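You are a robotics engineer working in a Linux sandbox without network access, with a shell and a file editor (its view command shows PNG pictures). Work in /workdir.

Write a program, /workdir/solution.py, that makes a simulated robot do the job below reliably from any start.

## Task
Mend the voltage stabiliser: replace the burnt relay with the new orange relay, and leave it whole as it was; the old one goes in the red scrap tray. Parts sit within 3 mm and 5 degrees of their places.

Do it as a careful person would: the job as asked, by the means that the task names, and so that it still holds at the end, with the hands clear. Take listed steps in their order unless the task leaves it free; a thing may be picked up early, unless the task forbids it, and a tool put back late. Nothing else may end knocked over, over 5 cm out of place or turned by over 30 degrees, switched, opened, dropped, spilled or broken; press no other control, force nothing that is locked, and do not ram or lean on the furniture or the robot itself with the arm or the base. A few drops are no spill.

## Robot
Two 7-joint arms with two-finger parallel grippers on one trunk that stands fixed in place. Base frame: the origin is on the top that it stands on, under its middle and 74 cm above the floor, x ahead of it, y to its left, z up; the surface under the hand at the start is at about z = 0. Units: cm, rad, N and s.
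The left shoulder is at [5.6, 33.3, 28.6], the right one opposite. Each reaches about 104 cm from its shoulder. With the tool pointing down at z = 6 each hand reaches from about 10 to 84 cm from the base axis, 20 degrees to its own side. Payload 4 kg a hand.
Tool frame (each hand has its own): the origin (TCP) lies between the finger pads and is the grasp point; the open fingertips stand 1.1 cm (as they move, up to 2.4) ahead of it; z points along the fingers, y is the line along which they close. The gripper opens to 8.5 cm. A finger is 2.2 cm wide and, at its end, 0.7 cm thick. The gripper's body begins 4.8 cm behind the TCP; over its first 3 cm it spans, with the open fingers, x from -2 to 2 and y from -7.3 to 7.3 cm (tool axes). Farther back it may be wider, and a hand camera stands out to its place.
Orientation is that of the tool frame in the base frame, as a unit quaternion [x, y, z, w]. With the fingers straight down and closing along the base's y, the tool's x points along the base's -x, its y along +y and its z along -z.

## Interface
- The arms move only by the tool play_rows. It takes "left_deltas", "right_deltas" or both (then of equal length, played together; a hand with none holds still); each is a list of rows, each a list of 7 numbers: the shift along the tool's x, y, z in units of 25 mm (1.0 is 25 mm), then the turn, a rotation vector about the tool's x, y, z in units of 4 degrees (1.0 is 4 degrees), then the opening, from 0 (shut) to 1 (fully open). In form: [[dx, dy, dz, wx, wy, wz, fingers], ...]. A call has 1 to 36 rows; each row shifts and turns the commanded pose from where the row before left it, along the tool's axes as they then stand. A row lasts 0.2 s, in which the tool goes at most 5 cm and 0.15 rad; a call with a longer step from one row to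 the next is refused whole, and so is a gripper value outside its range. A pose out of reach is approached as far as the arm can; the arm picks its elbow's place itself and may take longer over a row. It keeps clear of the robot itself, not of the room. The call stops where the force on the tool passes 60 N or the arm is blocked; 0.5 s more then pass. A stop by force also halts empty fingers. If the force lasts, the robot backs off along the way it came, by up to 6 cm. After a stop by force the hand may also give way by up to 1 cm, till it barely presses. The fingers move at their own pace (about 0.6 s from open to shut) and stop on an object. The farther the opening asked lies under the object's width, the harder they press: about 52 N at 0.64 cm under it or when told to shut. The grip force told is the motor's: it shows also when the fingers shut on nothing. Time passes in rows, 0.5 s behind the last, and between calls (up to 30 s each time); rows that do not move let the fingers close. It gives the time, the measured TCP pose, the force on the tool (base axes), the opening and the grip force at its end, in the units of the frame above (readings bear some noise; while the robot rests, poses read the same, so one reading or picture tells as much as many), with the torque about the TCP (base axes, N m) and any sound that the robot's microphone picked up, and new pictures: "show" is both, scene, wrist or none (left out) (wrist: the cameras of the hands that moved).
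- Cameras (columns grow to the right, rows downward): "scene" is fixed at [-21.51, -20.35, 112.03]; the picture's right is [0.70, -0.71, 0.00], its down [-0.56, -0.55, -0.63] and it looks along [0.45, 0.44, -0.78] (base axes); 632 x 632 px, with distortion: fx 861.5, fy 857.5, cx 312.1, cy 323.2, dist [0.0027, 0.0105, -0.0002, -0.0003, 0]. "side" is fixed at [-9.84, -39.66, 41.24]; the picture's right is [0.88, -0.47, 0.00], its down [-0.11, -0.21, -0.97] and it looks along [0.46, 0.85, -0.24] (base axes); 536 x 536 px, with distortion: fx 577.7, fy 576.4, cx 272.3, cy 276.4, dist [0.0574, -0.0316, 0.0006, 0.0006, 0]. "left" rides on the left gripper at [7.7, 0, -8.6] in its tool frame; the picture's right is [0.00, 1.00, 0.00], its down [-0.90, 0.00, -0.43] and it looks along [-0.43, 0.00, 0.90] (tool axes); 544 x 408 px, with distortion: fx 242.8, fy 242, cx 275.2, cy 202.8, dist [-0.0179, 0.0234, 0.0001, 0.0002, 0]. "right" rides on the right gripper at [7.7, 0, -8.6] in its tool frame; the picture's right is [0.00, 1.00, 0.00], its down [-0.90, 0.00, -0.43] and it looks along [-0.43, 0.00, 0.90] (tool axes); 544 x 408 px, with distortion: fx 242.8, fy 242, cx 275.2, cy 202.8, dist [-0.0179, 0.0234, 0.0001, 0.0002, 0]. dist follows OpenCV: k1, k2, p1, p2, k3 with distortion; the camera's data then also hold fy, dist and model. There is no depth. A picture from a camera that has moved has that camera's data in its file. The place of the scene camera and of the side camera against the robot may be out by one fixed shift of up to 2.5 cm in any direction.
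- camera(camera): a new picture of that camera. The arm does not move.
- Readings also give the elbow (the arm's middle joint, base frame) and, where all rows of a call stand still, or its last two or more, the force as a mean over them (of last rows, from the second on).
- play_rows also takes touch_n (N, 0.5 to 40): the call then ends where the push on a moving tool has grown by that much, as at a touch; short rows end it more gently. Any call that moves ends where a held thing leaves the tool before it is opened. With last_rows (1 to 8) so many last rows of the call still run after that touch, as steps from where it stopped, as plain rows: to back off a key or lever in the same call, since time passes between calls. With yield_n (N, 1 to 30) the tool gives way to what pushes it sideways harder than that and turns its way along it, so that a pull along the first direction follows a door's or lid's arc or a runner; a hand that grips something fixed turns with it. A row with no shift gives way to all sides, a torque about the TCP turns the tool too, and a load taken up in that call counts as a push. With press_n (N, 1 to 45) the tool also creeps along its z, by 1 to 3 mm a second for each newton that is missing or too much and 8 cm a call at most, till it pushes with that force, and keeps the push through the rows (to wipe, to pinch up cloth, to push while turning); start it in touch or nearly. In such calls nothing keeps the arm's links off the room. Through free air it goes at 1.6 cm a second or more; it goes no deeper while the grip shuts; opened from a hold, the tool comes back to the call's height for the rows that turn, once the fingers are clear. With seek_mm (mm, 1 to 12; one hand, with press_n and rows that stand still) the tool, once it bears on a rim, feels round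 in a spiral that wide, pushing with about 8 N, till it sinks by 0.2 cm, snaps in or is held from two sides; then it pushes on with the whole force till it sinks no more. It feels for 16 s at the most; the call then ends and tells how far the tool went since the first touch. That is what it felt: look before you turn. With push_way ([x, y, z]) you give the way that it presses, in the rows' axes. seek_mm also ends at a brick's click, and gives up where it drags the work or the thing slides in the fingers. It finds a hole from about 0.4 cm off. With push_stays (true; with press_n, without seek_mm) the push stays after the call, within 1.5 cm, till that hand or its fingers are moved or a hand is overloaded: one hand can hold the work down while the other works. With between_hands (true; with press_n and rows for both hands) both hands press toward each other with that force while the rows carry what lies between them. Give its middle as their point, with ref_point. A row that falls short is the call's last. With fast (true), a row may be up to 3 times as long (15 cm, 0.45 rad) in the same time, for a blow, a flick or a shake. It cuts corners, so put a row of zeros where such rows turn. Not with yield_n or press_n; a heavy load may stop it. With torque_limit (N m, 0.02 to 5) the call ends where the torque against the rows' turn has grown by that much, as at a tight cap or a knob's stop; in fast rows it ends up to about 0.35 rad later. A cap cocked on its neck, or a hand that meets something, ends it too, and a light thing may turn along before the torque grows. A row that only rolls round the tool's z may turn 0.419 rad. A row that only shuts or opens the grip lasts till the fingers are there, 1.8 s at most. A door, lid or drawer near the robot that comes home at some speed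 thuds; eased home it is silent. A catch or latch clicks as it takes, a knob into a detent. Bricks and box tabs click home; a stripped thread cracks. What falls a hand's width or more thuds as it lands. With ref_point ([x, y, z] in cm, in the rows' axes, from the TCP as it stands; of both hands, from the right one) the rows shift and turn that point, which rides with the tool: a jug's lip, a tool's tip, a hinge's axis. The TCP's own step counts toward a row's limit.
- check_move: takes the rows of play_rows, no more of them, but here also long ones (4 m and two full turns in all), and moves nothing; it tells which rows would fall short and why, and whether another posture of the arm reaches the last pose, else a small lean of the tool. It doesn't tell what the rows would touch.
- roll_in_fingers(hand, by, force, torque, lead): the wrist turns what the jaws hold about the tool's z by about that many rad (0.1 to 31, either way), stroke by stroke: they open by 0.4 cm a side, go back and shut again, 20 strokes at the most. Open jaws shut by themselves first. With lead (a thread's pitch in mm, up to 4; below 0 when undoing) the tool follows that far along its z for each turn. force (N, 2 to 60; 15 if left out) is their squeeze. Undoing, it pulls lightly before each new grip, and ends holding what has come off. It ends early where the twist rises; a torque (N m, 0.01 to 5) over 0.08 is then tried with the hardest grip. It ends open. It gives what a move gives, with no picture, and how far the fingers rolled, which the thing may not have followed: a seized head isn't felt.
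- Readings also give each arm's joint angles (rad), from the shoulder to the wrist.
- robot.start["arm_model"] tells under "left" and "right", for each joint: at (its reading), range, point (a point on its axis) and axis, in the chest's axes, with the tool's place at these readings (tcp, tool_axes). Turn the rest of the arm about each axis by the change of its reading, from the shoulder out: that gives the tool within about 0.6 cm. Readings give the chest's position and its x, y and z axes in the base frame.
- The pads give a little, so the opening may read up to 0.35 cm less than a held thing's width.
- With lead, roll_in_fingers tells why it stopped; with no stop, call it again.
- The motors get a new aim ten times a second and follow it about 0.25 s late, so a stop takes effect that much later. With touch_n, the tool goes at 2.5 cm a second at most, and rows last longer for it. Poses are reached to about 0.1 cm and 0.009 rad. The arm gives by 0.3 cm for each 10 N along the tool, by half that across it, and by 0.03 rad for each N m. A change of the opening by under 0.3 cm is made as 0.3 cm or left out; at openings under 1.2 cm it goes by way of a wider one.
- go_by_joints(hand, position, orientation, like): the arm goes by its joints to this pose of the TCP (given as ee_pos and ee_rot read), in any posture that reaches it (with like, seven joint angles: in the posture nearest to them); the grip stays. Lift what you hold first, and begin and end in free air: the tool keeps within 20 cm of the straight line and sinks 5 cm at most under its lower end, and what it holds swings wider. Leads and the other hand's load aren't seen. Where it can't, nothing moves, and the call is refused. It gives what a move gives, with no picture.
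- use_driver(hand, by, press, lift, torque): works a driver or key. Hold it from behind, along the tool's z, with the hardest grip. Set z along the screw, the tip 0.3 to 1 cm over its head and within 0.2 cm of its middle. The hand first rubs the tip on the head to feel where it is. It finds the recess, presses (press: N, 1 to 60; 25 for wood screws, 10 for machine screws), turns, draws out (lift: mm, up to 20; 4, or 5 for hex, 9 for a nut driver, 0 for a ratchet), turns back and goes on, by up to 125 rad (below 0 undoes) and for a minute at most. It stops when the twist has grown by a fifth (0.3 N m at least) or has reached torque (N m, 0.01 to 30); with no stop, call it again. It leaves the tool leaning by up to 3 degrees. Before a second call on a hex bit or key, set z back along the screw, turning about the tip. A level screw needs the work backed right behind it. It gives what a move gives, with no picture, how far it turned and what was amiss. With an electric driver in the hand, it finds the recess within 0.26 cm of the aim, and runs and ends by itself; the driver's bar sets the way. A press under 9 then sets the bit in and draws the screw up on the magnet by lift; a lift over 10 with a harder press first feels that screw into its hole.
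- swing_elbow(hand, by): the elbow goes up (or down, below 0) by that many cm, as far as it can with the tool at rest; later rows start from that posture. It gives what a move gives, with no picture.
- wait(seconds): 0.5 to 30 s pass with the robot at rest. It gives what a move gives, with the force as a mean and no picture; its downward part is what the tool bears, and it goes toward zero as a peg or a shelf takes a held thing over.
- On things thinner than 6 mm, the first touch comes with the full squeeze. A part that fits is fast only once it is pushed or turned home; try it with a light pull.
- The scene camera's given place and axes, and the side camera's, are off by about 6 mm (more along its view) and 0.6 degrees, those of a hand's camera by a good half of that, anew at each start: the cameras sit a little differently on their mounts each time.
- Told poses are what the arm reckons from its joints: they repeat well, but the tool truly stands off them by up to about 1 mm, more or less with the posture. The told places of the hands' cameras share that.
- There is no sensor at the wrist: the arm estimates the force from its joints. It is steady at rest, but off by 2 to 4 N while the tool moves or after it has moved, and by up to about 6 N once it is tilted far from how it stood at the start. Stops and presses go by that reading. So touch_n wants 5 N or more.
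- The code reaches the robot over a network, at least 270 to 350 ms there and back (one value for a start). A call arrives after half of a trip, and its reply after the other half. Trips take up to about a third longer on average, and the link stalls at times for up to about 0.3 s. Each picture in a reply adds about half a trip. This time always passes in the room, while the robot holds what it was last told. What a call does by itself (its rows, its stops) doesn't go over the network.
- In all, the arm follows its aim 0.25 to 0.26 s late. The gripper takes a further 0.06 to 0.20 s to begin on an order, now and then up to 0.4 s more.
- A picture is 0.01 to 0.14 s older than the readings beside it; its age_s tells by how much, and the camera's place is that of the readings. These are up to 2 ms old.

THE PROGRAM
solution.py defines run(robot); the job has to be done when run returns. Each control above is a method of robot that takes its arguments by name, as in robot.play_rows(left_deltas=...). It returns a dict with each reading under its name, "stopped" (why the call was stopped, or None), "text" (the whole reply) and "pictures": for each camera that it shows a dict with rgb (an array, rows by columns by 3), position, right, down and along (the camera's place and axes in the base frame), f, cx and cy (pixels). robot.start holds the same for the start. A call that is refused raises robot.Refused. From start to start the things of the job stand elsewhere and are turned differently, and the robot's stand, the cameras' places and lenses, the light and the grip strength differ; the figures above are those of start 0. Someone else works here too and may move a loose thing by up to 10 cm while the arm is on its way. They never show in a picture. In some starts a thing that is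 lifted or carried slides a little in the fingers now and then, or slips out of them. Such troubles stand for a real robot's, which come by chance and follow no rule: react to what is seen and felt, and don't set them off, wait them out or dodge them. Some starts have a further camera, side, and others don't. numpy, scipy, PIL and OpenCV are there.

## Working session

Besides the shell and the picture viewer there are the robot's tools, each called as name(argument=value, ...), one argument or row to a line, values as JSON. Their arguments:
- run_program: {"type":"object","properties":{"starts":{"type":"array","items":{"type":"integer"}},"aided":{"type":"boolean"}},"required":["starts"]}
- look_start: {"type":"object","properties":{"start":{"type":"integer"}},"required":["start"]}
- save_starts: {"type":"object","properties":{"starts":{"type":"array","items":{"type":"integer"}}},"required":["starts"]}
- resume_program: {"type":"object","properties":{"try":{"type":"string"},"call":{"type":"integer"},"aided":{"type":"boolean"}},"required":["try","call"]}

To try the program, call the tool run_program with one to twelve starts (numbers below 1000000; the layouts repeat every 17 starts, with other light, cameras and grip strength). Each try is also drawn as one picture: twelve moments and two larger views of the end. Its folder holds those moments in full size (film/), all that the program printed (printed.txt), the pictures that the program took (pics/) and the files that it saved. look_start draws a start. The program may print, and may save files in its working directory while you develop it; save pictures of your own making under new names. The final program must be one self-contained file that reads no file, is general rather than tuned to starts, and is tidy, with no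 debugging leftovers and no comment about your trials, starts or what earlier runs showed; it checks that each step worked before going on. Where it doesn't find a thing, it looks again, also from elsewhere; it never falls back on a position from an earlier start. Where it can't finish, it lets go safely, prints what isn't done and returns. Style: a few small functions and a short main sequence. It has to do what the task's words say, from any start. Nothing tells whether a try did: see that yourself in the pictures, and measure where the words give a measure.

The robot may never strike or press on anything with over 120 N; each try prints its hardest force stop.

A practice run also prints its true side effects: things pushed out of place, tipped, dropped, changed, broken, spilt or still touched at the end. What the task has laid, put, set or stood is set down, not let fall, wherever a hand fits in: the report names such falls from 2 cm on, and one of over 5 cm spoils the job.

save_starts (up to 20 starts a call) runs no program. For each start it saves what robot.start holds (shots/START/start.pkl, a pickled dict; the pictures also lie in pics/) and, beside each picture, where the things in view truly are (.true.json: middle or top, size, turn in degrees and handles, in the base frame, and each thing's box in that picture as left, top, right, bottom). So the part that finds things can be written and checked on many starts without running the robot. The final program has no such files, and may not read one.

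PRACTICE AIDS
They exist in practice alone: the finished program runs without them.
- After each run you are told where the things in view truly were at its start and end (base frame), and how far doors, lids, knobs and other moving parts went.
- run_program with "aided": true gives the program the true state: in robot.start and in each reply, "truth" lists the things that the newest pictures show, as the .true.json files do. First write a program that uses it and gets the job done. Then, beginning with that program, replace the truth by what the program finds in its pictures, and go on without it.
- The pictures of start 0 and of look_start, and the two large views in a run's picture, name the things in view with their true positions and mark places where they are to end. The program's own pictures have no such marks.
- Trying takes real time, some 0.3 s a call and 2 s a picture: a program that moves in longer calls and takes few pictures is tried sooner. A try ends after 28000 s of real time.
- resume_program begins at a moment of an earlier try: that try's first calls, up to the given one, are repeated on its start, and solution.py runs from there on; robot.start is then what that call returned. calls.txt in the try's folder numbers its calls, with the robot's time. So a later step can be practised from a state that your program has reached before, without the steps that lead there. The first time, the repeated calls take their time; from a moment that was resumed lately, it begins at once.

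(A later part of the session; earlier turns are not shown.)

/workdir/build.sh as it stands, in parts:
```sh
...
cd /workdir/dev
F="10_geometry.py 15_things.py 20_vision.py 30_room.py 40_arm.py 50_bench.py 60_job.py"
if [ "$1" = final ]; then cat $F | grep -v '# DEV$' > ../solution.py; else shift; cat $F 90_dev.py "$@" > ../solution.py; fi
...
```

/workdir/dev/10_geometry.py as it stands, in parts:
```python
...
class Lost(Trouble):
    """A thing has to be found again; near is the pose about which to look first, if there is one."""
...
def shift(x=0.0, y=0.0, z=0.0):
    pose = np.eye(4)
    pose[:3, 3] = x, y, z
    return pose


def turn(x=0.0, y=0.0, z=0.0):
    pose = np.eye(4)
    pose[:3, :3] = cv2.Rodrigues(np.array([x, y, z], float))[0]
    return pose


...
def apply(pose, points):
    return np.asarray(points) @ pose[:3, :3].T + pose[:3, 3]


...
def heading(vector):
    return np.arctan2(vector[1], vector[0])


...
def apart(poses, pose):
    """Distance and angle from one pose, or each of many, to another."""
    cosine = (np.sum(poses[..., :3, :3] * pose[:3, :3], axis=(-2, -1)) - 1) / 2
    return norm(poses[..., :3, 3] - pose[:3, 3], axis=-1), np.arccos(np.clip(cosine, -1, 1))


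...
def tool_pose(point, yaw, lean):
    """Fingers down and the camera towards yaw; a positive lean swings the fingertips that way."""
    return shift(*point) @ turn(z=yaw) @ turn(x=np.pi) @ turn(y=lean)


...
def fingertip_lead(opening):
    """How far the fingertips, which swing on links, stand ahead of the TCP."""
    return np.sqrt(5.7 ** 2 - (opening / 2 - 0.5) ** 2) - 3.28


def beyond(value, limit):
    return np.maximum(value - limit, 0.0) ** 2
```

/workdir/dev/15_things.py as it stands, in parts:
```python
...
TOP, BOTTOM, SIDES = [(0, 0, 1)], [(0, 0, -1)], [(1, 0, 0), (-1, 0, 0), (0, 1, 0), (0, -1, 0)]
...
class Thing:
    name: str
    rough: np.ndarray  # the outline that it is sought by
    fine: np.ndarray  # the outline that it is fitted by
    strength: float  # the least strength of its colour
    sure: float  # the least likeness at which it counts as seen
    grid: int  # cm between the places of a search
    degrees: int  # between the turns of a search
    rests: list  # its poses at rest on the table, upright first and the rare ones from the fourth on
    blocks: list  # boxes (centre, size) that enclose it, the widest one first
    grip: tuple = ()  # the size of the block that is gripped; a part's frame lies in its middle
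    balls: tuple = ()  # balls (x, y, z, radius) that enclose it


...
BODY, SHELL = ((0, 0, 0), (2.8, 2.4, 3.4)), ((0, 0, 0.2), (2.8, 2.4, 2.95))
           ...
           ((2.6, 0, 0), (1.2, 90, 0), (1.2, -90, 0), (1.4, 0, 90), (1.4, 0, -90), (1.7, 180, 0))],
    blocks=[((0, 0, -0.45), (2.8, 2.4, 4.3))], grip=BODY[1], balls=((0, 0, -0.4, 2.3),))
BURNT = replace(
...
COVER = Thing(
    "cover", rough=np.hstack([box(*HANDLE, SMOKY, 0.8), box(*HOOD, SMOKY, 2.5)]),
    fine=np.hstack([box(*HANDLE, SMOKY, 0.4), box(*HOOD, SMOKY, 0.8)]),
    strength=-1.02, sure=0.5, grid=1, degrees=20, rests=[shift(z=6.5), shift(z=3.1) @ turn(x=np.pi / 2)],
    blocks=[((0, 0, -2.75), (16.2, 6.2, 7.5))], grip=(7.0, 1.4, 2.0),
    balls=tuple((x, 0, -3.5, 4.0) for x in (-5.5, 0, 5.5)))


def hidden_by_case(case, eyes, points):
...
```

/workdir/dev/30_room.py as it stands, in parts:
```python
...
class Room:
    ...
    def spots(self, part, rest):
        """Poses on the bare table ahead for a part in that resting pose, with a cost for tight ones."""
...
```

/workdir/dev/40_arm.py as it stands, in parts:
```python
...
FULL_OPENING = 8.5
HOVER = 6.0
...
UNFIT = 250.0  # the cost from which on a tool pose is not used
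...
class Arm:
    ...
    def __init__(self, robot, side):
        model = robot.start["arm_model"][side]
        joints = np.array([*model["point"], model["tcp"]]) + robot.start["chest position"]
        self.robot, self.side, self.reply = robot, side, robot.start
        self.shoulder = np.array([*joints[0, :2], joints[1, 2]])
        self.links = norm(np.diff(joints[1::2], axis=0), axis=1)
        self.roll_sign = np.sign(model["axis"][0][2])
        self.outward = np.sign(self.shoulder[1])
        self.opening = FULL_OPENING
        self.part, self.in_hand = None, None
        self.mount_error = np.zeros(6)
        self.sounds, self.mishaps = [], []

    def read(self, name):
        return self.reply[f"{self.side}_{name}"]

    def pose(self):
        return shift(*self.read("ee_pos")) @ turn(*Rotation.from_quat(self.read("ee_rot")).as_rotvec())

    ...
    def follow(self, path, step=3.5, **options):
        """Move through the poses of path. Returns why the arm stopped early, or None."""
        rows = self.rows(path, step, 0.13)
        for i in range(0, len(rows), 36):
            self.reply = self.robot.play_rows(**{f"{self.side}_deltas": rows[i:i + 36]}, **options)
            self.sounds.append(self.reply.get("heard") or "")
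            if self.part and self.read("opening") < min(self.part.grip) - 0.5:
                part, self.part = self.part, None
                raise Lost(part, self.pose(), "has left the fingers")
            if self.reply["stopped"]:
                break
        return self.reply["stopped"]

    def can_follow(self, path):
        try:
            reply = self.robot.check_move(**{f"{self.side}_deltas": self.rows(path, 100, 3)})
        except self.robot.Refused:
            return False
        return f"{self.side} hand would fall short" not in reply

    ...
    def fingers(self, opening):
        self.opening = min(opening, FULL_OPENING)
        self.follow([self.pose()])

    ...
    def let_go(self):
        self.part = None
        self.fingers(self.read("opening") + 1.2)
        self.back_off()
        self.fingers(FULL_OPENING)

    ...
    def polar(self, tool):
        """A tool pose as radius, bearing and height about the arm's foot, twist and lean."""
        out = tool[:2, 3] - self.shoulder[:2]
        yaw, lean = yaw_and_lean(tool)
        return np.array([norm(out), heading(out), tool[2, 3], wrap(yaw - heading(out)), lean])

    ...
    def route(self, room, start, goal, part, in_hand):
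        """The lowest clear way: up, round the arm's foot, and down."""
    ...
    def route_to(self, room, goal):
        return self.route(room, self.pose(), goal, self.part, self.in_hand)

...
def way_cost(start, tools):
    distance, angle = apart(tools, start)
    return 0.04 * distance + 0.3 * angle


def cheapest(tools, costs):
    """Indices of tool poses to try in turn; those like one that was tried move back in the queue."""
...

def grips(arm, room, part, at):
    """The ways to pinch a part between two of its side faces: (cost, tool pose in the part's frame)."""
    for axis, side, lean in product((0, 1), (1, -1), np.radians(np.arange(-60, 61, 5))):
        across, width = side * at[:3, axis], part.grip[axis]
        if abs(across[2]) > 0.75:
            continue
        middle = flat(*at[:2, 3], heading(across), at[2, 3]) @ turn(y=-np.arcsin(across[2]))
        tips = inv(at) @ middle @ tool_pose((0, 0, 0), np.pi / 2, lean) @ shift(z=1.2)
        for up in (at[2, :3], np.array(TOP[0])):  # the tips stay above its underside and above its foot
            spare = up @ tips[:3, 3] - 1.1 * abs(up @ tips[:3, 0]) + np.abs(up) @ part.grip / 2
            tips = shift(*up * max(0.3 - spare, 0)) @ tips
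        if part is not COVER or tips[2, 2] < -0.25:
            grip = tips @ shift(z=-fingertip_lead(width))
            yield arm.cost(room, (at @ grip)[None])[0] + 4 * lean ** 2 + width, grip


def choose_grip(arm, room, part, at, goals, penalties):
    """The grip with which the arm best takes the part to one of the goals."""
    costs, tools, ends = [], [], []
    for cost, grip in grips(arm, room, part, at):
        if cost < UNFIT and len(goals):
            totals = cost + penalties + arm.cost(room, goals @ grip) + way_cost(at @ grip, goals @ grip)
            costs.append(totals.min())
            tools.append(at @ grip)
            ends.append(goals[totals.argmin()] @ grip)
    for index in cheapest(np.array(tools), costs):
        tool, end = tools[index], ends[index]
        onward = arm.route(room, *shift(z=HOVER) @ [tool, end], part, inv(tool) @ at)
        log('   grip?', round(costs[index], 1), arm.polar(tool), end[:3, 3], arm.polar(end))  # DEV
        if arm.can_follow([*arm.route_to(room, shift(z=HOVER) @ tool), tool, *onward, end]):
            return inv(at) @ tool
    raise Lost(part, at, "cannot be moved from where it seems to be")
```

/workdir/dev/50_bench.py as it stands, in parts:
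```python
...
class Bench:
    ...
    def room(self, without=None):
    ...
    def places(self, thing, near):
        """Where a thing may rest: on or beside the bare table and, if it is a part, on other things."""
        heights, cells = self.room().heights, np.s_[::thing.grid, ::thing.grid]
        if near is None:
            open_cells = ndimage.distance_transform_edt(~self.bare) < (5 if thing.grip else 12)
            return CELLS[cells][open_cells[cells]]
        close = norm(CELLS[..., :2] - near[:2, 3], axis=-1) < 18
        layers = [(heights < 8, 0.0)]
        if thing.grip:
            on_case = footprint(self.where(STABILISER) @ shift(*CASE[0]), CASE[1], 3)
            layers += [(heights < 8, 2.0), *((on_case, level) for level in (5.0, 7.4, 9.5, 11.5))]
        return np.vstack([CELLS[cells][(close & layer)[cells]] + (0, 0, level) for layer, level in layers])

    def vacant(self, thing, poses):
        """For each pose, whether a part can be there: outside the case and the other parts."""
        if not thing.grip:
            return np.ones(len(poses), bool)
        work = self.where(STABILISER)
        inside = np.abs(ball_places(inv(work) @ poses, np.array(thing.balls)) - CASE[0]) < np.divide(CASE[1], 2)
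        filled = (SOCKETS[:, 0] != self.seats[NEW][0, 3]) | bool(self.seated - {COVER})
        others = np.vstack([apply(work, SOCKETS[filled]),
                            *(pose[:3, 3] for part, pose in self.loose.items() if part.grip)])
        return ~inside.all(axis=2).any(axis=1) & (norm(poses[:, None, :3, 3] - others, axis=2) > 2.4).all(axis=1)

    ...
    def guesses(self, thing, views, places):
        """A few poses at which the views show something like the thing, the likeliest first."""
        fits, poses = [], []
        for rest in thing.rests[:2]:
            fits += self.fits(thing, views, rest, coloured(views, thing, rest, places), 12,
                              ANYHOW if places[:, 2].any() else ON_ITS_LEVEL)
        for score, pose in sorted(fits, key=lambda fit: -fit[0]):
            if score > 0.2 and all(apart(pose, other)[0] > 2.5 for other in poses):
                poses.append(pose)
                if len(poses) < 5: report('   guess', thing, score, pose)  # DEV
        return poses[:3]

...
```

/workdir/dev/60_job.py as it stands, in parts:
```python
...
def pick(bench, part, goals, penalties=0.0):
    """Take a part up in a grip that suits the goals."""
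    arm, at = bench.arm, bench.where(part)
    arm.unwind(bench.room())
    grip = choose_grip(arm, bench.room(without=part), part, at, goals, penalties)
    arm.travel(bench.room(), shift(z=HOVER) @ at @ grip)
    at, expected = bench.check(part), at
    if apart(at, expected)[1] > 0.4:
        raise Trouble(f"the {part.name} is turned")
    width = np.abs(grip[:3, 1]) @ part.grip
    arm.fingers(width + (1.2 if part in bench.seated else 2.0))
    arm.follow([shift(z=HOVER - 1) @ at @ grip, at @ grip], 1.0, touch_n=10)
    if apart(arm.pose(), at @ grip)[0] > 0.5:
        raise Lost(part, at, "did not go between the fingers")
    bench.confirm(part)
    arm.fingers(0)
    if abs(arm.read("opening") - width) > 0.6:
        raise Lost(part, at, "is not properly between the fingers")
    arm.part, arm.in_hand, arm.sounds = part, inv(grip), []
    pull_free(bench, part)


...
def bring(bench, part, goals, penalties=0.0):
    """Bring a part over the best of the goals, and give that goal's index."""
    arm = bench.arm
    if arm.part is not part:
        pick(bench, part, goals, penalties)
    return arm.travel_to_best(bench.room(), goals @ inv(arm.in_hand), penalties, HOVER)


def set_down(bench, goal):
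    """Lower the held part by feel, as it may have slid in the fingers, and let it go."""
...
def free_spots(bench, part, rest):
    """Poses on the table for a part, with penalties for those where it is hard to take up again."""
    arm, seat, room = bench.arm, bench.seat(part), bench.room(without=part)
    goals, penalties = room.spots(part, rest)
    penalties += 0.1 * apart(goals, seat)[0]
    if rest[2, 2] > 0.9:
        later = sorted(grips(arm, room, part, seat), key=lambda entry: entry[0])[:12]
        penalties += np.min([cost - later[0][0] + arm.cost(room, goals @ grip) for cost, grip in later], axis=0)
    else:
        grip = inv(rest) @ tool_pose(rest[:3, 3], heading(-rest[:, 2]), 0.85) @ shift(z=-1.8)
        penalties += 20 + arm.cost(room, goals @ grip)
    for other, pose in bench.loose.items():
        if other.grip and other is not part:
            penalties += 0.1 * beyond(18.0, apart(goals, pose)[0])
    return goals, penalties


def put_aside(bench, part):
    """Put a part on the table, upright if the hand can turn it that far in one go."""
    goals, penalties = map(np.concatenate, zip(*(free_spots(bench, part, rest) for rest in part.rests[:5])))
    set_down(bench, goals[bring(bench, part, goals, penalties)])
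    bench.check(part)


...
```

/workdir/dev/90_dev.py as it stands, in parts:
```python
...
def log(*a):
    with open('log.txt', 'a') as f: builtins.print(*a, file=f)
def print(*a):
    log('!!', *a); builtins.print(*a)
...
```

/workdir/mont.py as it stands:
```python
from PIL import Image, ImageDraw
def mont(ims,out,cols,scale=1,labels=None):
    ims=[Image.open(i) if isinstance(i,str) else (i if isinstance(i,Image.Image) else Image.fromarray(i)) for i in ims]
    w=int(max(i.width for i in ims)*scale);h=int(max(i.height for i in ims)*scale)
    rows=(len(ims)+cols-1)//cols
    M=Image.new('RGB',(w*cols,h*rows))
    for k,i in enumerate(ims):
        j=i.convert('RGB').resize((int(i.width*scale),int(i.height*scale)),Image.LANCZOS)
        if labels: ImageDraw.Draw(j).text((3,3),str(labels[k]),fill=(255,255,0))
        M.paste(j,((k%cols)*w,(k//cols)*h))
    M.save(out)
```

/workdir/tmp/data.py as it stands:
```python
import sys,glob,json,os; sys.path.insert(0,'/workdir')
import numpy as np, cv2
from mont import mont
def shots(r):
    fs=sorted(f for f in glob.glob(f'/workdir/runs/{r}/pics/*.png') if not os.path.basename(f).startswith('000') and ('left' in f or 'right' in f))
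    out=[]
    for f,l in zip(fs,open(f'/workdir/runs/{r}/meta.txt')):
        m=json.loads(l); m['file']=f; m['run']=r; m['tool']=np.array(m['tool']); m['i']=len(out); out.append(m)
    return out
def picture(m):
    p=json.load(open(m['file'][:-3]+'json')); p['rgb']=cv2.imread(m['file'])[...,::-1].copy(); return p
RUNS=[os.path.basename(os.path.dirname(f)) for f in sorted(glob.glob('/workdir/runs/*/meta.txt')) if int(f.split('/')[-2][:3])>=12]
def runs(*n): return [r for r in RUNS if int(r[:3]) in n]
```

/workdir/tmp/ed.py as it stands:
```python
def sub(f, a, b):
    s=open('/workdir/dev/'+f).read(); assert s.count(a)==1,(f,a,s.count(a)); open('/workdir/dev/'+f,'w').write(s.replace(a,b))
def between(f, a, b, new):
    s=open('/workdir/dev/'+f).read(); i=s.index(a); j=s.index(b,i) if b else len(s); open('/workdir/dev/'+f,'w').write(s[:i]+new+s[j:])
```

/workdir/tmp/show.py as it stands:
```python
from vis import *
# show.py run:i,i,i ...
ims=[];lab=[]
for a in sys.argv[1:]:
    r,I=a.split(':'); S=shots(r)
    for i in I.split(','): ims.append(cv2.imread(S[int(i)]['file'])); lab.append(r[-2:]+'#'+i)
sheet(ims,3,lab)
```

```bash
cd /workdir/tmp; python - <<'E'
from data import *
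S=shots('029_start34')
for i in range(47,52): print(i,S[i]['known']['clear cover'])
E
awk '$2>=48 && $2<=50' ../runs/029_start34/joints.txt | cut -c1-110;  python show.py 029_start34:47,48,39
```

```text
47 {'centre': [9.6, 15.9, 3.8], 'yaw': -83.0, 'tilt': 0}
48 {'centre': [-1.0, 13.7, 3.2], 'yaw': -77.0, 'tilt': 138}
49 {'centre': [-1.0, 13.7, 3.2], 'yaw': -77.0, 'tilt': 138}
50 {'centre': [-1.0, 13.7, 3.2], 'yaw': -77.0, 'tilt': 138}
51 {'centre': [-1.0, 13.7, 3.2], 'yaw': -77.0, 'tilt': 138}
481.6 48 [17.89 -1.36  8.52  3.05  0.26] [-1.31 -0.43 -2.46  2.41 -0.32  0.67 -2.57]  
484.3 48 [17.96 -1.37 10.72  3.06  0.26] [-1.25 -0.36 -2.4   2.38 -0.25  0.76 -2.63]  
485.7 48 [17.96 -1.36 14.51  3.05  0.26] [-1.18 -0.25 -2.35  2.32 -0.14  0.9  -2.76]  stopped in row 2 (left h
487.3 48 [17.96 -1.36 14.5   3.05  0.26] [-1.18 -0.25 -2.35  2.32 -0.14  0.9  -2.76]  
489.1 48 [17.93 -1.36 20.58  3.05  0.26] [-1.04 -0.08 -2.29  2.21 -0.01  1.14 -2.92]  
490.7 48 [17.92 -1.36 20.54  3.05  0.26] [-1.04 -0.08 -2.29  2.21 -0.01  1.14 -2.92]  
496.9 48 [30.02 -0.7  42.   -0.   -0.  ] [-0.5   0.49 -1.91  1.5   0.48  1.79 -0.63]  
509.3 48 [18.63 -1.52 25.84 -1.24 -0.1 ] [-0.29  0.35 -2.21  2.19  0.36  1.26  0.67]  
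515.8 49 [29.99 -0.7  42.1  -0.   -0.  ] [-1.    0.04 -1.71  1.5   0.03  1.65  0.  ]  
524.6 49 [20.96 -1.36 25.87  0.   -0.1 ] [-0.73  0.14 -2.14  2.1   0.12  1.22 -0.11]  
528.2 50 [29.93 -0.7  42.06 -0.    0.01] [-0.91  0.1  -1.71  1.51  0.1   1.64 -0.09]  
536.8 50 [18.7  -1.21 25.86  1.25 -0.09] [-1.28  0.26 -2.45  2.19  0.08  1.18 -1.26]  
```

View /workdir/tmp/m.png

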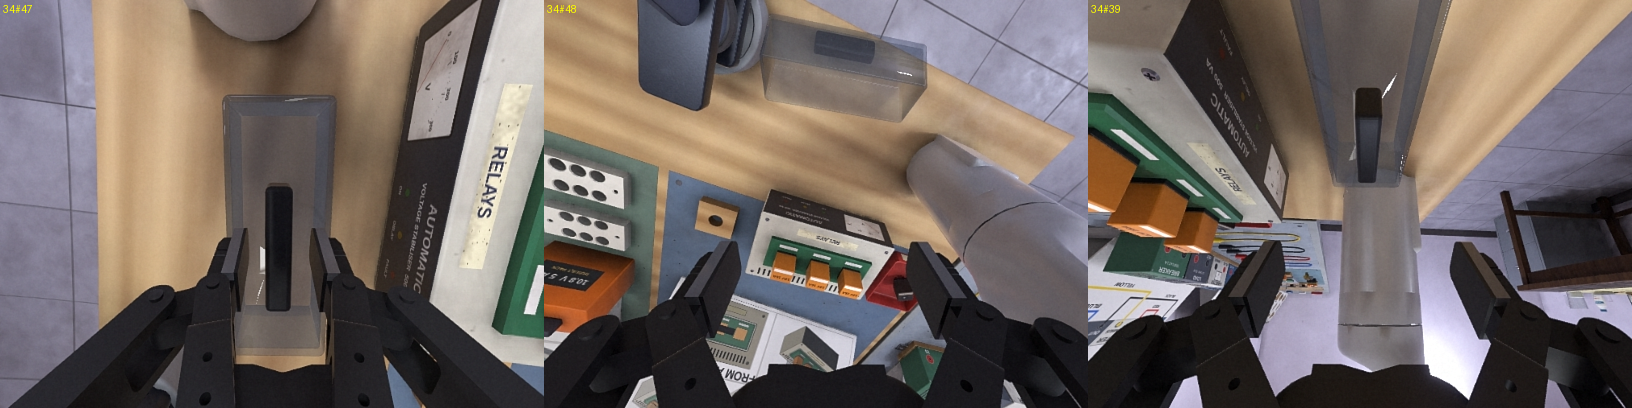

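```bash
cd /workdir; PYTHONPATH=tmp python - <<'E'
from ed import *
sub('15_things.py','''    grip: tuple = ()  # the size of the block that is gripped; a part's frame lies in its middle
''','''    holds: tuple = ()  # blocks to grip it by: (pose, size, how far the fingers may slant to their z)
''')
sub('15_things.py','grip=BODY[1]','holds=((shift(), BODY[1], np.pi),)')
between('15_things.py','    strength=-1.02,','    balls=tuple(','''    strength=-1.02, sure=0.5, grid=1, degrees=20,
    rests=[shift(z=z) @ turn(np.radians(tilt)) for z, tilt in ((6.5, 0), (3.1, 90), (1.25, 138.5))],
    blocks=[((0, 0, -2.75), (16.2, 6.2, 7.5))],
    holds=((shift(), (7.0, 1.4, 2.0), 1.32), *((shift(x, 0, -5.9) @ turn(np.pi), (0.2, 9, 9), 1.0) for x in (-8, 8))),
''')
for f in ('50_bench.py','60_job.py'):
    s=open('dev/'+f).read().replace('thing.grip','thing.holds').replace('if part.grip','if part.holds').replace('other.grip','other.holds'); open('dev/'+f,'w').write(s)
sub('40_arm.py','self.part, self.in_hand = None, None','self.part, self.in_hand, self.width = None, None, 0.0')
sub('40_arm.py','''if self.part and self.read("opening") < min(self.part.grip) - 0.5:''','''if self.part and (self.read("opening") < self.width - 0.8 or "left the tool" in self.reply["text"]):''')
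between('40_arm.py','def grips(',None,'''def grips(arm, room, part, at):
    """The ways to pinch a part between two side faces of a hold: (cost, tool pose in its frame, width)."""
    leans = np.radians(np.arange(-60, 61, 5))
    for (hold, size, slant), axis, side, lean in product(part.holds, (0, 1), (1, -1), leans):
        block = at @ hold
        across, width = side * block[:3, axis], size[axis]
        if abs(across[2]) > 0.75 or width > FULL_OPENING:
            continue
        middle = shift(*block[:3, 3]) @ turn(z=heading(across)) @ turn(y=-np.arcsin(across[2]))
        tips = inv(block) @ middle @ tool_pose((0, 0, 0), np.pi / 2, lean) @ shift(z=1.2)
        for up in (block[2, :3], np.array(TOP[0])):  # the tips stay above its underside and above its foot
            spare = up @ tips[:3, 3] - 1.1 * abs(up @ tips[:3, 0]) + np.abs(up) @ size / 2
            tips = shift(*up * max(0.3 - spare, 0)) @ tips
        if -tips[2, 2] >= np.cos(slant):
            grip = hold @ tips @ shift(z=-fingertip_lead(width))
            yield arm.cost(room, (at @ grip)[None])[0] + 8 * lean ** 2 + width, grip, width


def choose_grip(arm, room, part, at, goals, penalties):
    """The grip, and its width, with which the arm best takes the part to one of the goals."""
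    choices, costs = [], []
    for cost, grip, width in grips(arm, room, part, at):
        if cost < UNFIT and len(goals):
            totals = cost + penalties + arm.cost(room, goals @ grip) + way_cost(at @ grip, goals @ grip)
            choices.append((grip, width, goals[totals.argmin()]))
            costs.append(totals.min())
    for index in cheapest(np.array([choice[0] for choice in choices]), costs):
        grip, width, goal = choices[index]
        above, above_goal = shift(z=HOVER) @ [at, goal] @ grip
        onward = arm.route(room, above, above_goal, part, inv(grip))
        log('   grip?', round(costs[index], 1), arm.polar(at @ grip), goal[:3, 3], arm.polar(goal @ grip))  # DEV
        if arm.can_follow([*arm.route_to(room, above), at @ grip, *onward, goal @ grip]):
            return grip, width
    raise Lost(part, at, "cannot be moved from where it seems to be")


''')
sub('40_arm.py','''        self.part = None
        self.fingers(self.read("opening") + 1.2)
''','''        part, self.part = self.part, None
        self.fingers(self.read("opening") + 1.2)
        if part is COVER:
            self.follow([self.pose() @ shift(z=-3.5)], 1.0)
''')
sub('60_job.py','    grip = choose_grip(','    grip, width = choose_grip(')
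sub('60_job.py','''    width = np.abs(grip[:3, 1]) @ part.grip
''','')
sub('60_job.py','''    arm.follow([shift(z=HOVER - 1) @ at @ grip, at @ grip], 1.0, touch_n=10)
''','''    before = at @ grip @ shift(z=-4.5) if part is COVER else shift(z=HOVER - 1) @ at @ grip
    arm.follow([before, at @ grip], 1.0, touch_n=10)
''')
sub('60_job.py','arm.part, arm.in_hand, arm.sounds = part, inv(grip), []','arm.part, arm.in_hand, arm.width, arm.sounds = part, inv(grip), width, []')
sub('60_job.py','''    goals, penalties = map(np.concatenate, zip(*(free_spots(bench, part, rest) for rest in part.rests[:5])))
''','''    spots = [free_spots(bench, part, rest) for rest in part.rests if rest[2, 2] > -0.5]
    goals, penalties = map(np.concatenate, zip(*spots))
''')
sub('60_job.py','''    penalties += 0.1 * apart(goals, seat)[0]
''','''    radius = norm(goals[:, :2, 3] - arm.shoulder[:2], axis=1)
    penalties += 0.1 * (apart(goals, seat)[0] + beyond(28.0, radius) + beyond(16.0, goals[:, 0, 3]))
''')
sub('50_bench.py','thing.rests[:2]','thing.rests[:3]')
E
cat > dev/x_side.py <<'E'


# DEV harness: leaves the cover upturned first
_put_aside, ONCE = put_aside, [1]
def put_aside(bench, part):
    _put_aside(bench, part)
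    if part is COVER and ONCE:
        ONCE.pop()
        for rest in part.rests[1:]:
            goals, penalties = bench.room(without=part).spots(part, part.rests[0])
            goals = goals @ shift(0, -2.7, -6.5) @ rest; goals = np.vstack([goals, goals @ turn(z=np.pi)])
            penalties = np.r_[penalties, penalties] + np.random.default_rng(1).random(len(goals)) * 10
            if rest is part.rests[1]:
                g = inv(rest) @ tool_pose(apply(rest, (0, 0, -6)), heading(rest[:, 2]), 0.7) @ shift(z=-1)
                penalties += np.tile(bench.arm.cost(bench.room(without=part), goals[:len(goals) // 2] @ g), 2)
            set_down(bench, goals[bring(bench, part, goals, penalties)])
        raise Lost(part, bench.arm.pose(), 'was laid upturned')
E
./build.sh dev x_side.py x_drop.py
```

```text
1151 solution.py
```

run_program(
  starts=[38],
  aided=true,
)

```text
start 38: the program crashed; ended at 91 s after 27 calls; force stops 0; side effects: none; picture: runs/030_start38/film.png
truly, at the start (base frame, cm): voltage stabiliser middle [19.0, 20.6, 3.9], turned -94.0 degrees; orange relay middle [19.3, 25.6, 9.1], turned 86.0 degrees; orange relay middle [18.6, 15.7, 9.1], turned 86.0 degrees; orange relay middle [30.9, 13.6, 1.2], turned -143.0 degrees; clear cover middle [19.0, 20.6, 10.8], turned -94.0 degrees; burnt relay middle [19.0, 20.6, 9.1], turned 86.0 degrees; red scrap tray top [35.5, 25.5, 0.4], turned 59.0 degrees; orange pack cover middle [46.3, -15.5, 6.6], turned -90.0 degrees; relay block middle [26.8, 4.0, 0.8], turned -90.0 degrees; cell holder middle [36.3, -15.5, 0.9], turned -90.0 degrees; cell holder middle [26.8, -15.5, 0.9], turned -90.0 degrees; yellow banana plug middle [40.7, 58.2, 0.6], turned 90.0 degrees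; leaflet middle [59.4, 23.1, 13.3], turned -80.0 degrees; yellow banana plug middle [40.7, 63.4, 0.6], turned 90.0 degrees; red scrap tray middle [35.5, 25.5, 1.5], turned -121.0 degrees; yellow banana lead middle [28.5, 60.8, 0.3]
truly, at the end (base frame, cm): voltage stabiliser middle [19.0, 20.6, 3.9], turned -94.0 degrees; orange relay middle [19.3, 25.6, 9.1], turned 86.0 degrees; orange relay middle [18.6, 15.7, 9.1], turned 86.0 degrees; orange relay middle [30.9, 13.6, 1.2], turned -143.0 degrees; clear cover middle [19.0, 20.6, 10.8], turned -94.0 degrees; burnt relay middle [19.0, 20.6, 9.1], turned 86.0 degrees; red scrap tray top [35.5, 25.5, 0.4], turned 59.0 degrees; relay block middle [26.8, 4.0, 0.8], turned -90.0 degrees; red scrap tray middle [35.5, 25.5, 1.5], turned -121.0 degrees; leaflet middle [59.4, 23.1, 13.3], turned -80.0 degrees; cell holder middle [26.8, -15.5, 0.9], turned -90.0 degrees; cell holder middle [36.3, -15.5, 0.9], turned -90.0 degrees; orange pack cover middle [46.3, -15.5, 6.6], turned -90.0 degrees; teal cell middle [31.6, -45.8, 3.8], turned -60.0 degrees; teal cell middle [27.0, -45.8, 3.8], turned 160.0 degrees; teal cell middle [31.6, -50.0, 3.8], turned 80.0 degrees
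Traceback (most recent call last):
  File "solution.py", line 1151, in run
    _run(robot)
    ~~~~^^^^^^^
  File "solution.py", line 1107, in run
    _run0(robot)
    ~~~~~^^^^^^^
  File "solution.py", line 1051, in run
    if stuck or not attempt(bench, step, thing):
                    ~~~~~~~^^^^^^^^^^^^^^^^^^^^
  File "solution.py", line 1097, in attempt
    return _attempt(bench, step, thing)
  File "solution.py", line 1029, in attempt
    step(bench, thing)
    ~~~~^^^^^^^^^^^^^^
  File "solution.py", line 960, in stand_on_table
    put_aside(bench, part)
    ~~~~~~~~~^^^^^^^^^^^^^
  File "solution.py", line 1113, in put_aside
    _put_aside(bench, part)
    ~~~~~~~~~~^^^^^^^^^^^^^
  File "solution.py", line 917, in put_aside
    spots = [free_spots(bench, part, rest) for rest in part.rests if rest[2, 2] > -0.5]
             ~~~~~~~~~~^^^^^^^^^^^^^^^^^^^
  File "solution.py", line 905, in free_spots
    penalties += np.min([cost - later[0][0] + arm.cost(room, goals @ grip) for cost, grip in later], axis=0)
                                                                               ^^^^^^^^^^
ValueError: too many values to unpack (expected 2)
```

```bash
cd /workdir && ls . dev && cat build.sh && wc -l dev/*.py && cat dev/60_job.py
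```

```text
.:
build.sh
dev
mont.py
old
pics
pr.sh
runs
shots
solution.py
start0
tmp

dev:
05_log.py
10_geometry.py
15_things.py
20_vision.py
30_room.py
40_arm.py
50_bench.py
60_job.py
90_dev.py
base0.py
kin0.py
x_drop.py
x_side.py
x_t.py
#!/bin/bash
# usage: build.sh dev [extra files] | final
cd /workdir/dev
F="10_geometry.py 15_things.py 20_vision.py 30_room.py 40_arm.py 50_bench.py 60_job.py"
if [ "$1" = final ]; then cat $F | grep -v '# DEV$' > ../solution.py; else shift; cat $F 90_dev.py "$@" > ../solution.py; fi
cd .. && python -c "import solution" && wc -l solution.py
    4 dev/05_log.py
  108 dev/10_geometry.py
   93 dev/15_things.py
  156 dev/20_vision.py
   55 dev/30_room.py
  234 dev/40_arm.py
  189 dev/50_bench.py
  219 dev/60_job.py
   53 dev/90_dev.py
   44 dev/base0.py
   20 dev/kin0.py
   27 dev/x_drop.py
   17 dev/x_side.py
   10 dev/x_t.py
 1229 total
# ---------------------------------------------------------------- handling the parts

def pick(bench, part, goals, penalties=0.0):
    """Take a part up in a grip that suits the goals."""
    arm, at = bench.arm, bench.where(part)
    arm.unwind(bench.room())
    grip, width = choose_grip(arm, bench.room(without=part), part, at, goals, penalties)
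    arm.travel(bench.room(), shift(z=HOVER) @ at @ grip)
    at, expected = bench.check(part), at
    if apart(at, expected)[1] > 0.4:
        raise Trouble(f"the {part.name} is turned")
    arm.fingers(width + (1.2 if part in bench.seated else 2.0))
    before = at @ grip @ shift(z=-4.5) if part is COVER else shift(z=HOVER - 1) @ at @ grip
    arm.follow([before, at @ grip], 1.0, touch_n=10)
    if apart(arm.pose(), at @ grip)[0] > 0.5:
        raise Lost(part, at, "did not go between the fingers")
    bench.confirm(part)
    arm.fingers(0)
    if abs(arm.read("opening") - width) > 0.6:
        raise Lost(part, at, "is not properly between the fingers")
    arm.part, arm.in_hand, arm.width, arm.sounds = part, inv(grip), width, []
    pull_free(bench, part)


def pull_free(bench, part):
    arm = bench.arm
    bench.loose.pop(part, None)
    try:
        arm.rise(2.2, 0.25)
    finally:
        if arm.last_heard("pop", "snap"):
            bench.seated.discard(part)
    if arm.read("ft_force")[2] < -20:
        arm.rise(-2.2, 0.25)
        arm.let_go()
        raise Trouble(f"the {part.name} does not come free")
    bench.seated.discard(part)
    arm.rise(HOVER - 2.2)


def bring(bench, part, goals, penalties=0.0):
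    """Bring a part over the best of the goals, and give that goal's index."""
    arm = bench.arm
    if arm.part is not part:
        pick(bench, part, goals, penalties)
    return arm.travel_to_best(bench.room(), goals @ inv(arm.in_hand), penalties, HOVER)


def set_down(bench, goal):
    """Lower the held part by feel, as it may have slid in the fingers, and let it go."""
    arm, part = bench.arm, bench.arm.part
    tool = goal @ inv(arm.in_hand)
    if arm.follow([shift(z=HOVER - 1) @ tool, shift(z=3.3) @ tool], 1.0, touch_n=8):
        raise Trouble(f"something is under the {part.name}")
    if not arm.follow([shift(z=-2.3) @ tool], 0.16, touch_n=6):
        raise Trouble(f"nothing bears the {part.name}")
    log('   set', arm.pose()[:3, 3] - tool[:3, 3])  # DEV
    bench.loose[part] = goal
    arm.let_go()


def free_spots(bench, part, rest):
    """Poses on the table for a part, with penalties for those where it is hard to take up again."""
    arm, seat, room = bench.arm, bench.seat(part), bench.room(without=part)
    goals, penalties = room.spots(part, rest)
    radius = norm(goals[:, :2, 3] - arm.shoulder[:2], axis=1)
    penalties += 0.1 * (apart(goals, seat)[0] + beyond(28.0, radius) + beyond(16.0, goals[:, 0, 3]))
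    if rest[2, 2] > 0.9:
        later = sorted(grips(arm, room, part, seat), key=lambda entry: entry[0])[:12]
        penalties += np.min([cost - later[0][0] + arm.cost(room, goals @ grip) for cost, grip in later], axis=0)
    else:
        grip = inv(rest) @ tool_pose(rest[:3, 3], heading(-rest[:, 2]), 0.85) @ shift(z=-1.8)
        penalties += 20 + arm.cost(room, goals @ grip)
    for other, pose in bench.loose.items():
        if other.holds and other is not part:
            penalties += 0.1 * beyond(18.0, apart(goals, pose)[0])
    return goals, penalties


def put_aside(bench, part):
    """Put a part on the table, upright if the hand can turn it that far in one go."""
    spots = [free_spots(bench, part, rest) for rest in part.rests if rest[2, 2] > -0.5]
    goals, penalties = map(np.concatenate, zip(*spots))
    set_down(bench, goals[bring(bench, part, goals, penalties)])
    bench.check(part)


def push_home(bench, part):
    """Push the held part into its seat, feeling about for it if need be. Tells whether it snapped in."""
    arm = bench.arm
    tool = bench.check(STABILISER) @ bench.seats[part] @ inv(arm.in_hand)
    if arm.follow([shift(z=HOVER - 1) @ tool, shift(z=2.2) @ tool], 1.0, touch_n=8):
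        return False
    bench.confirm(STABILISER)
    arm.sounds = []
    arm.follow([shift(z=-0.3) @ tool], 0.15, touch_n=8)
    touch = arm.pose()[2, 3] - tool[2, 3]
    log('   touch', arm.pose()[:3, 3] - tool[:3, 3], arm.sounds)  # DEV
    arm.press(45)
    if not arm.last_heard("snap", "pop"):
        log('   NO SNAP', arm.pose()[:3, 3] - tool[:3, 3], arm.sounds)  # DEV
        arm.ease_off()
        arm.follow([shift(z=touch + 0.6) @ tool], 0.5)
        arm.press(40, seek_mm=4)
        arm.press(45)
    log('   pressed', arm.pose()[:3, 3] - tool[:3, 3], arm.sounds)  # DEV
    arm.ease_off()
    log('   eased', arm.pose()[:3, 3] - tool[:3, 3], arm.read('ft_force'))  # DEV
    return arm.last_heard("snap", "pop")


# ---------------------------------------------------------------- the job

def look_around(bench, work):
    if work not in bench.loose:
        bench.change_arms()
    for thing in (work, TRAY, NEW):
        bench.where(thing)


def stand_on_table(bench, part):
    for _ in range(5):
        if bench.arm.part is not part and np.allclose(bench.where(part)[2], part.rests[0][2], atol=0.1):
            return
        put_aside(bench, part)
    raise Trouble(f"the {part.name} does not stand")


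def single_out(bench, part):
    """The burnt relay is the one whose top is not orange."""
    view = bench.close_view(apply(bench.where(STABILISER), BOARD[0]), 0.0, 22)
    tops = [apply(bench.where(STABILISER), around(socket + (0, -0.2, 1.7), 0.6, 0.3)) for socket in SOCKETS]
    orange = np.array([np.median(view.strength(points, ORANGE)) for points in tops])
    log('   orange', orange)  # DEV
    burnt = orange < (orange.min() + orange.max()) / 2 - 0.1
    if burnt.sum() != 1:
        raise Lost(part, bench.where(STABILISER), "does not stand out")
    bench.seats[part] = bench.seats[NEW] = shift(*SOCKETS[burnt][0])


def scrap(bench, part):
    if bench.arm.part is not part and bench.in_tray(bench.where(part)):
        if sum(apart(pose, bench.where(part))[0] < 5 for pose in bench.arm.mishaps) > 1:
            return print(f"The {part.name} has fallen into the tray and cannot be taken up again.")
    in_tray = spun([shift(z=TRAY_FLOOR) @ rest for rest in part.rests], 30)
    index = bring(bench, part, bench.where(TRAY) @ in_tray)
    tray = bench.check(TRAY)
    set_down(bench, tray @ in_tray[index])
    if apart(bench.check(TRAY), tray)[0] > 2:
        raise Lost(part, tray, "may have missed the tray")


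def fit(bench, part):
    if bench.arm.part is not part:
        stand_on_table(bench, part)
    bring(bench, part, bench.seat(part)[None])
    if not push_home(bench, part):
        raise Trouble(f"the {part.name} did not snap in")
    bench.arm.let_go()
    if not bench.arm.last_heard("snap", "pop"):
        raise Lost(part, bench.seat(part), "came loose again")
    bench.seated.add(part)


def recover(bench, trouble):
    """Get clear after trouble, and put down what is held unless only its goal has to be found again."""
    arm = bench.arm
    arm.mishaps.append(arm.pose())
    if isinstance(trouble, Lost):
        bench.forget(trouble.thing, trouble.near)
    if not arm.part:
        return arm.let_go()
    arm.back_off()
    if not isinstance(trouble, Lost):
        arm.unwind(bench.room())
        put_aside(bench, arm.part)


def empty_hand(arm):
    """Lower what is held until something bears it, let go and get clear."""
    with suppress(Lost):
        if arm.part:
            arm.rise(2 - arm.pose()[2, 3], 0.3, touch_n=6)
    arm.let_go()


def attempt(bench, step, thing):
    """Try a step a few times. Tells whether it worked."""
    trouble = None
    for _ in range(10):
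        try:
            if trouble:
                recover(bench, trouble)
            step(bench, thing)
            return True
        except (Trouble, bench.arm.robot.Refused) as error:
            trouble = error
            print(f"Trouble: {error}.")
    empty_hand(bench.arm)
    return False


STEPS = [("find the stabiliser, the tray and the new relay", look_around, STABILISER),
         ("stand the new relay on its pins", stand_on_table, NEW),
         ("take the cover off", stand_on_table, COVER),
         ("find the burnt relay", single_out, BURNT),
         ("put the burnt relay in the scrap tray", scrap, BURNT),
         ("plug the new relay in", fit, NEW),
         ("put the cover back", fit, COVER)]


def run(robot):
    bench, undone = Bench(robot), []
    for text, step, thing in STEPS:
        stuck = undone and BURNT in bench.seated
        if stuck or not attempt(bench, step, thing):
            undone.append(text)
    bench.arm.back_off()
    print(f"Not done: {'; '.join(undone)}." if undone else "The stabiliser is mended.")
```

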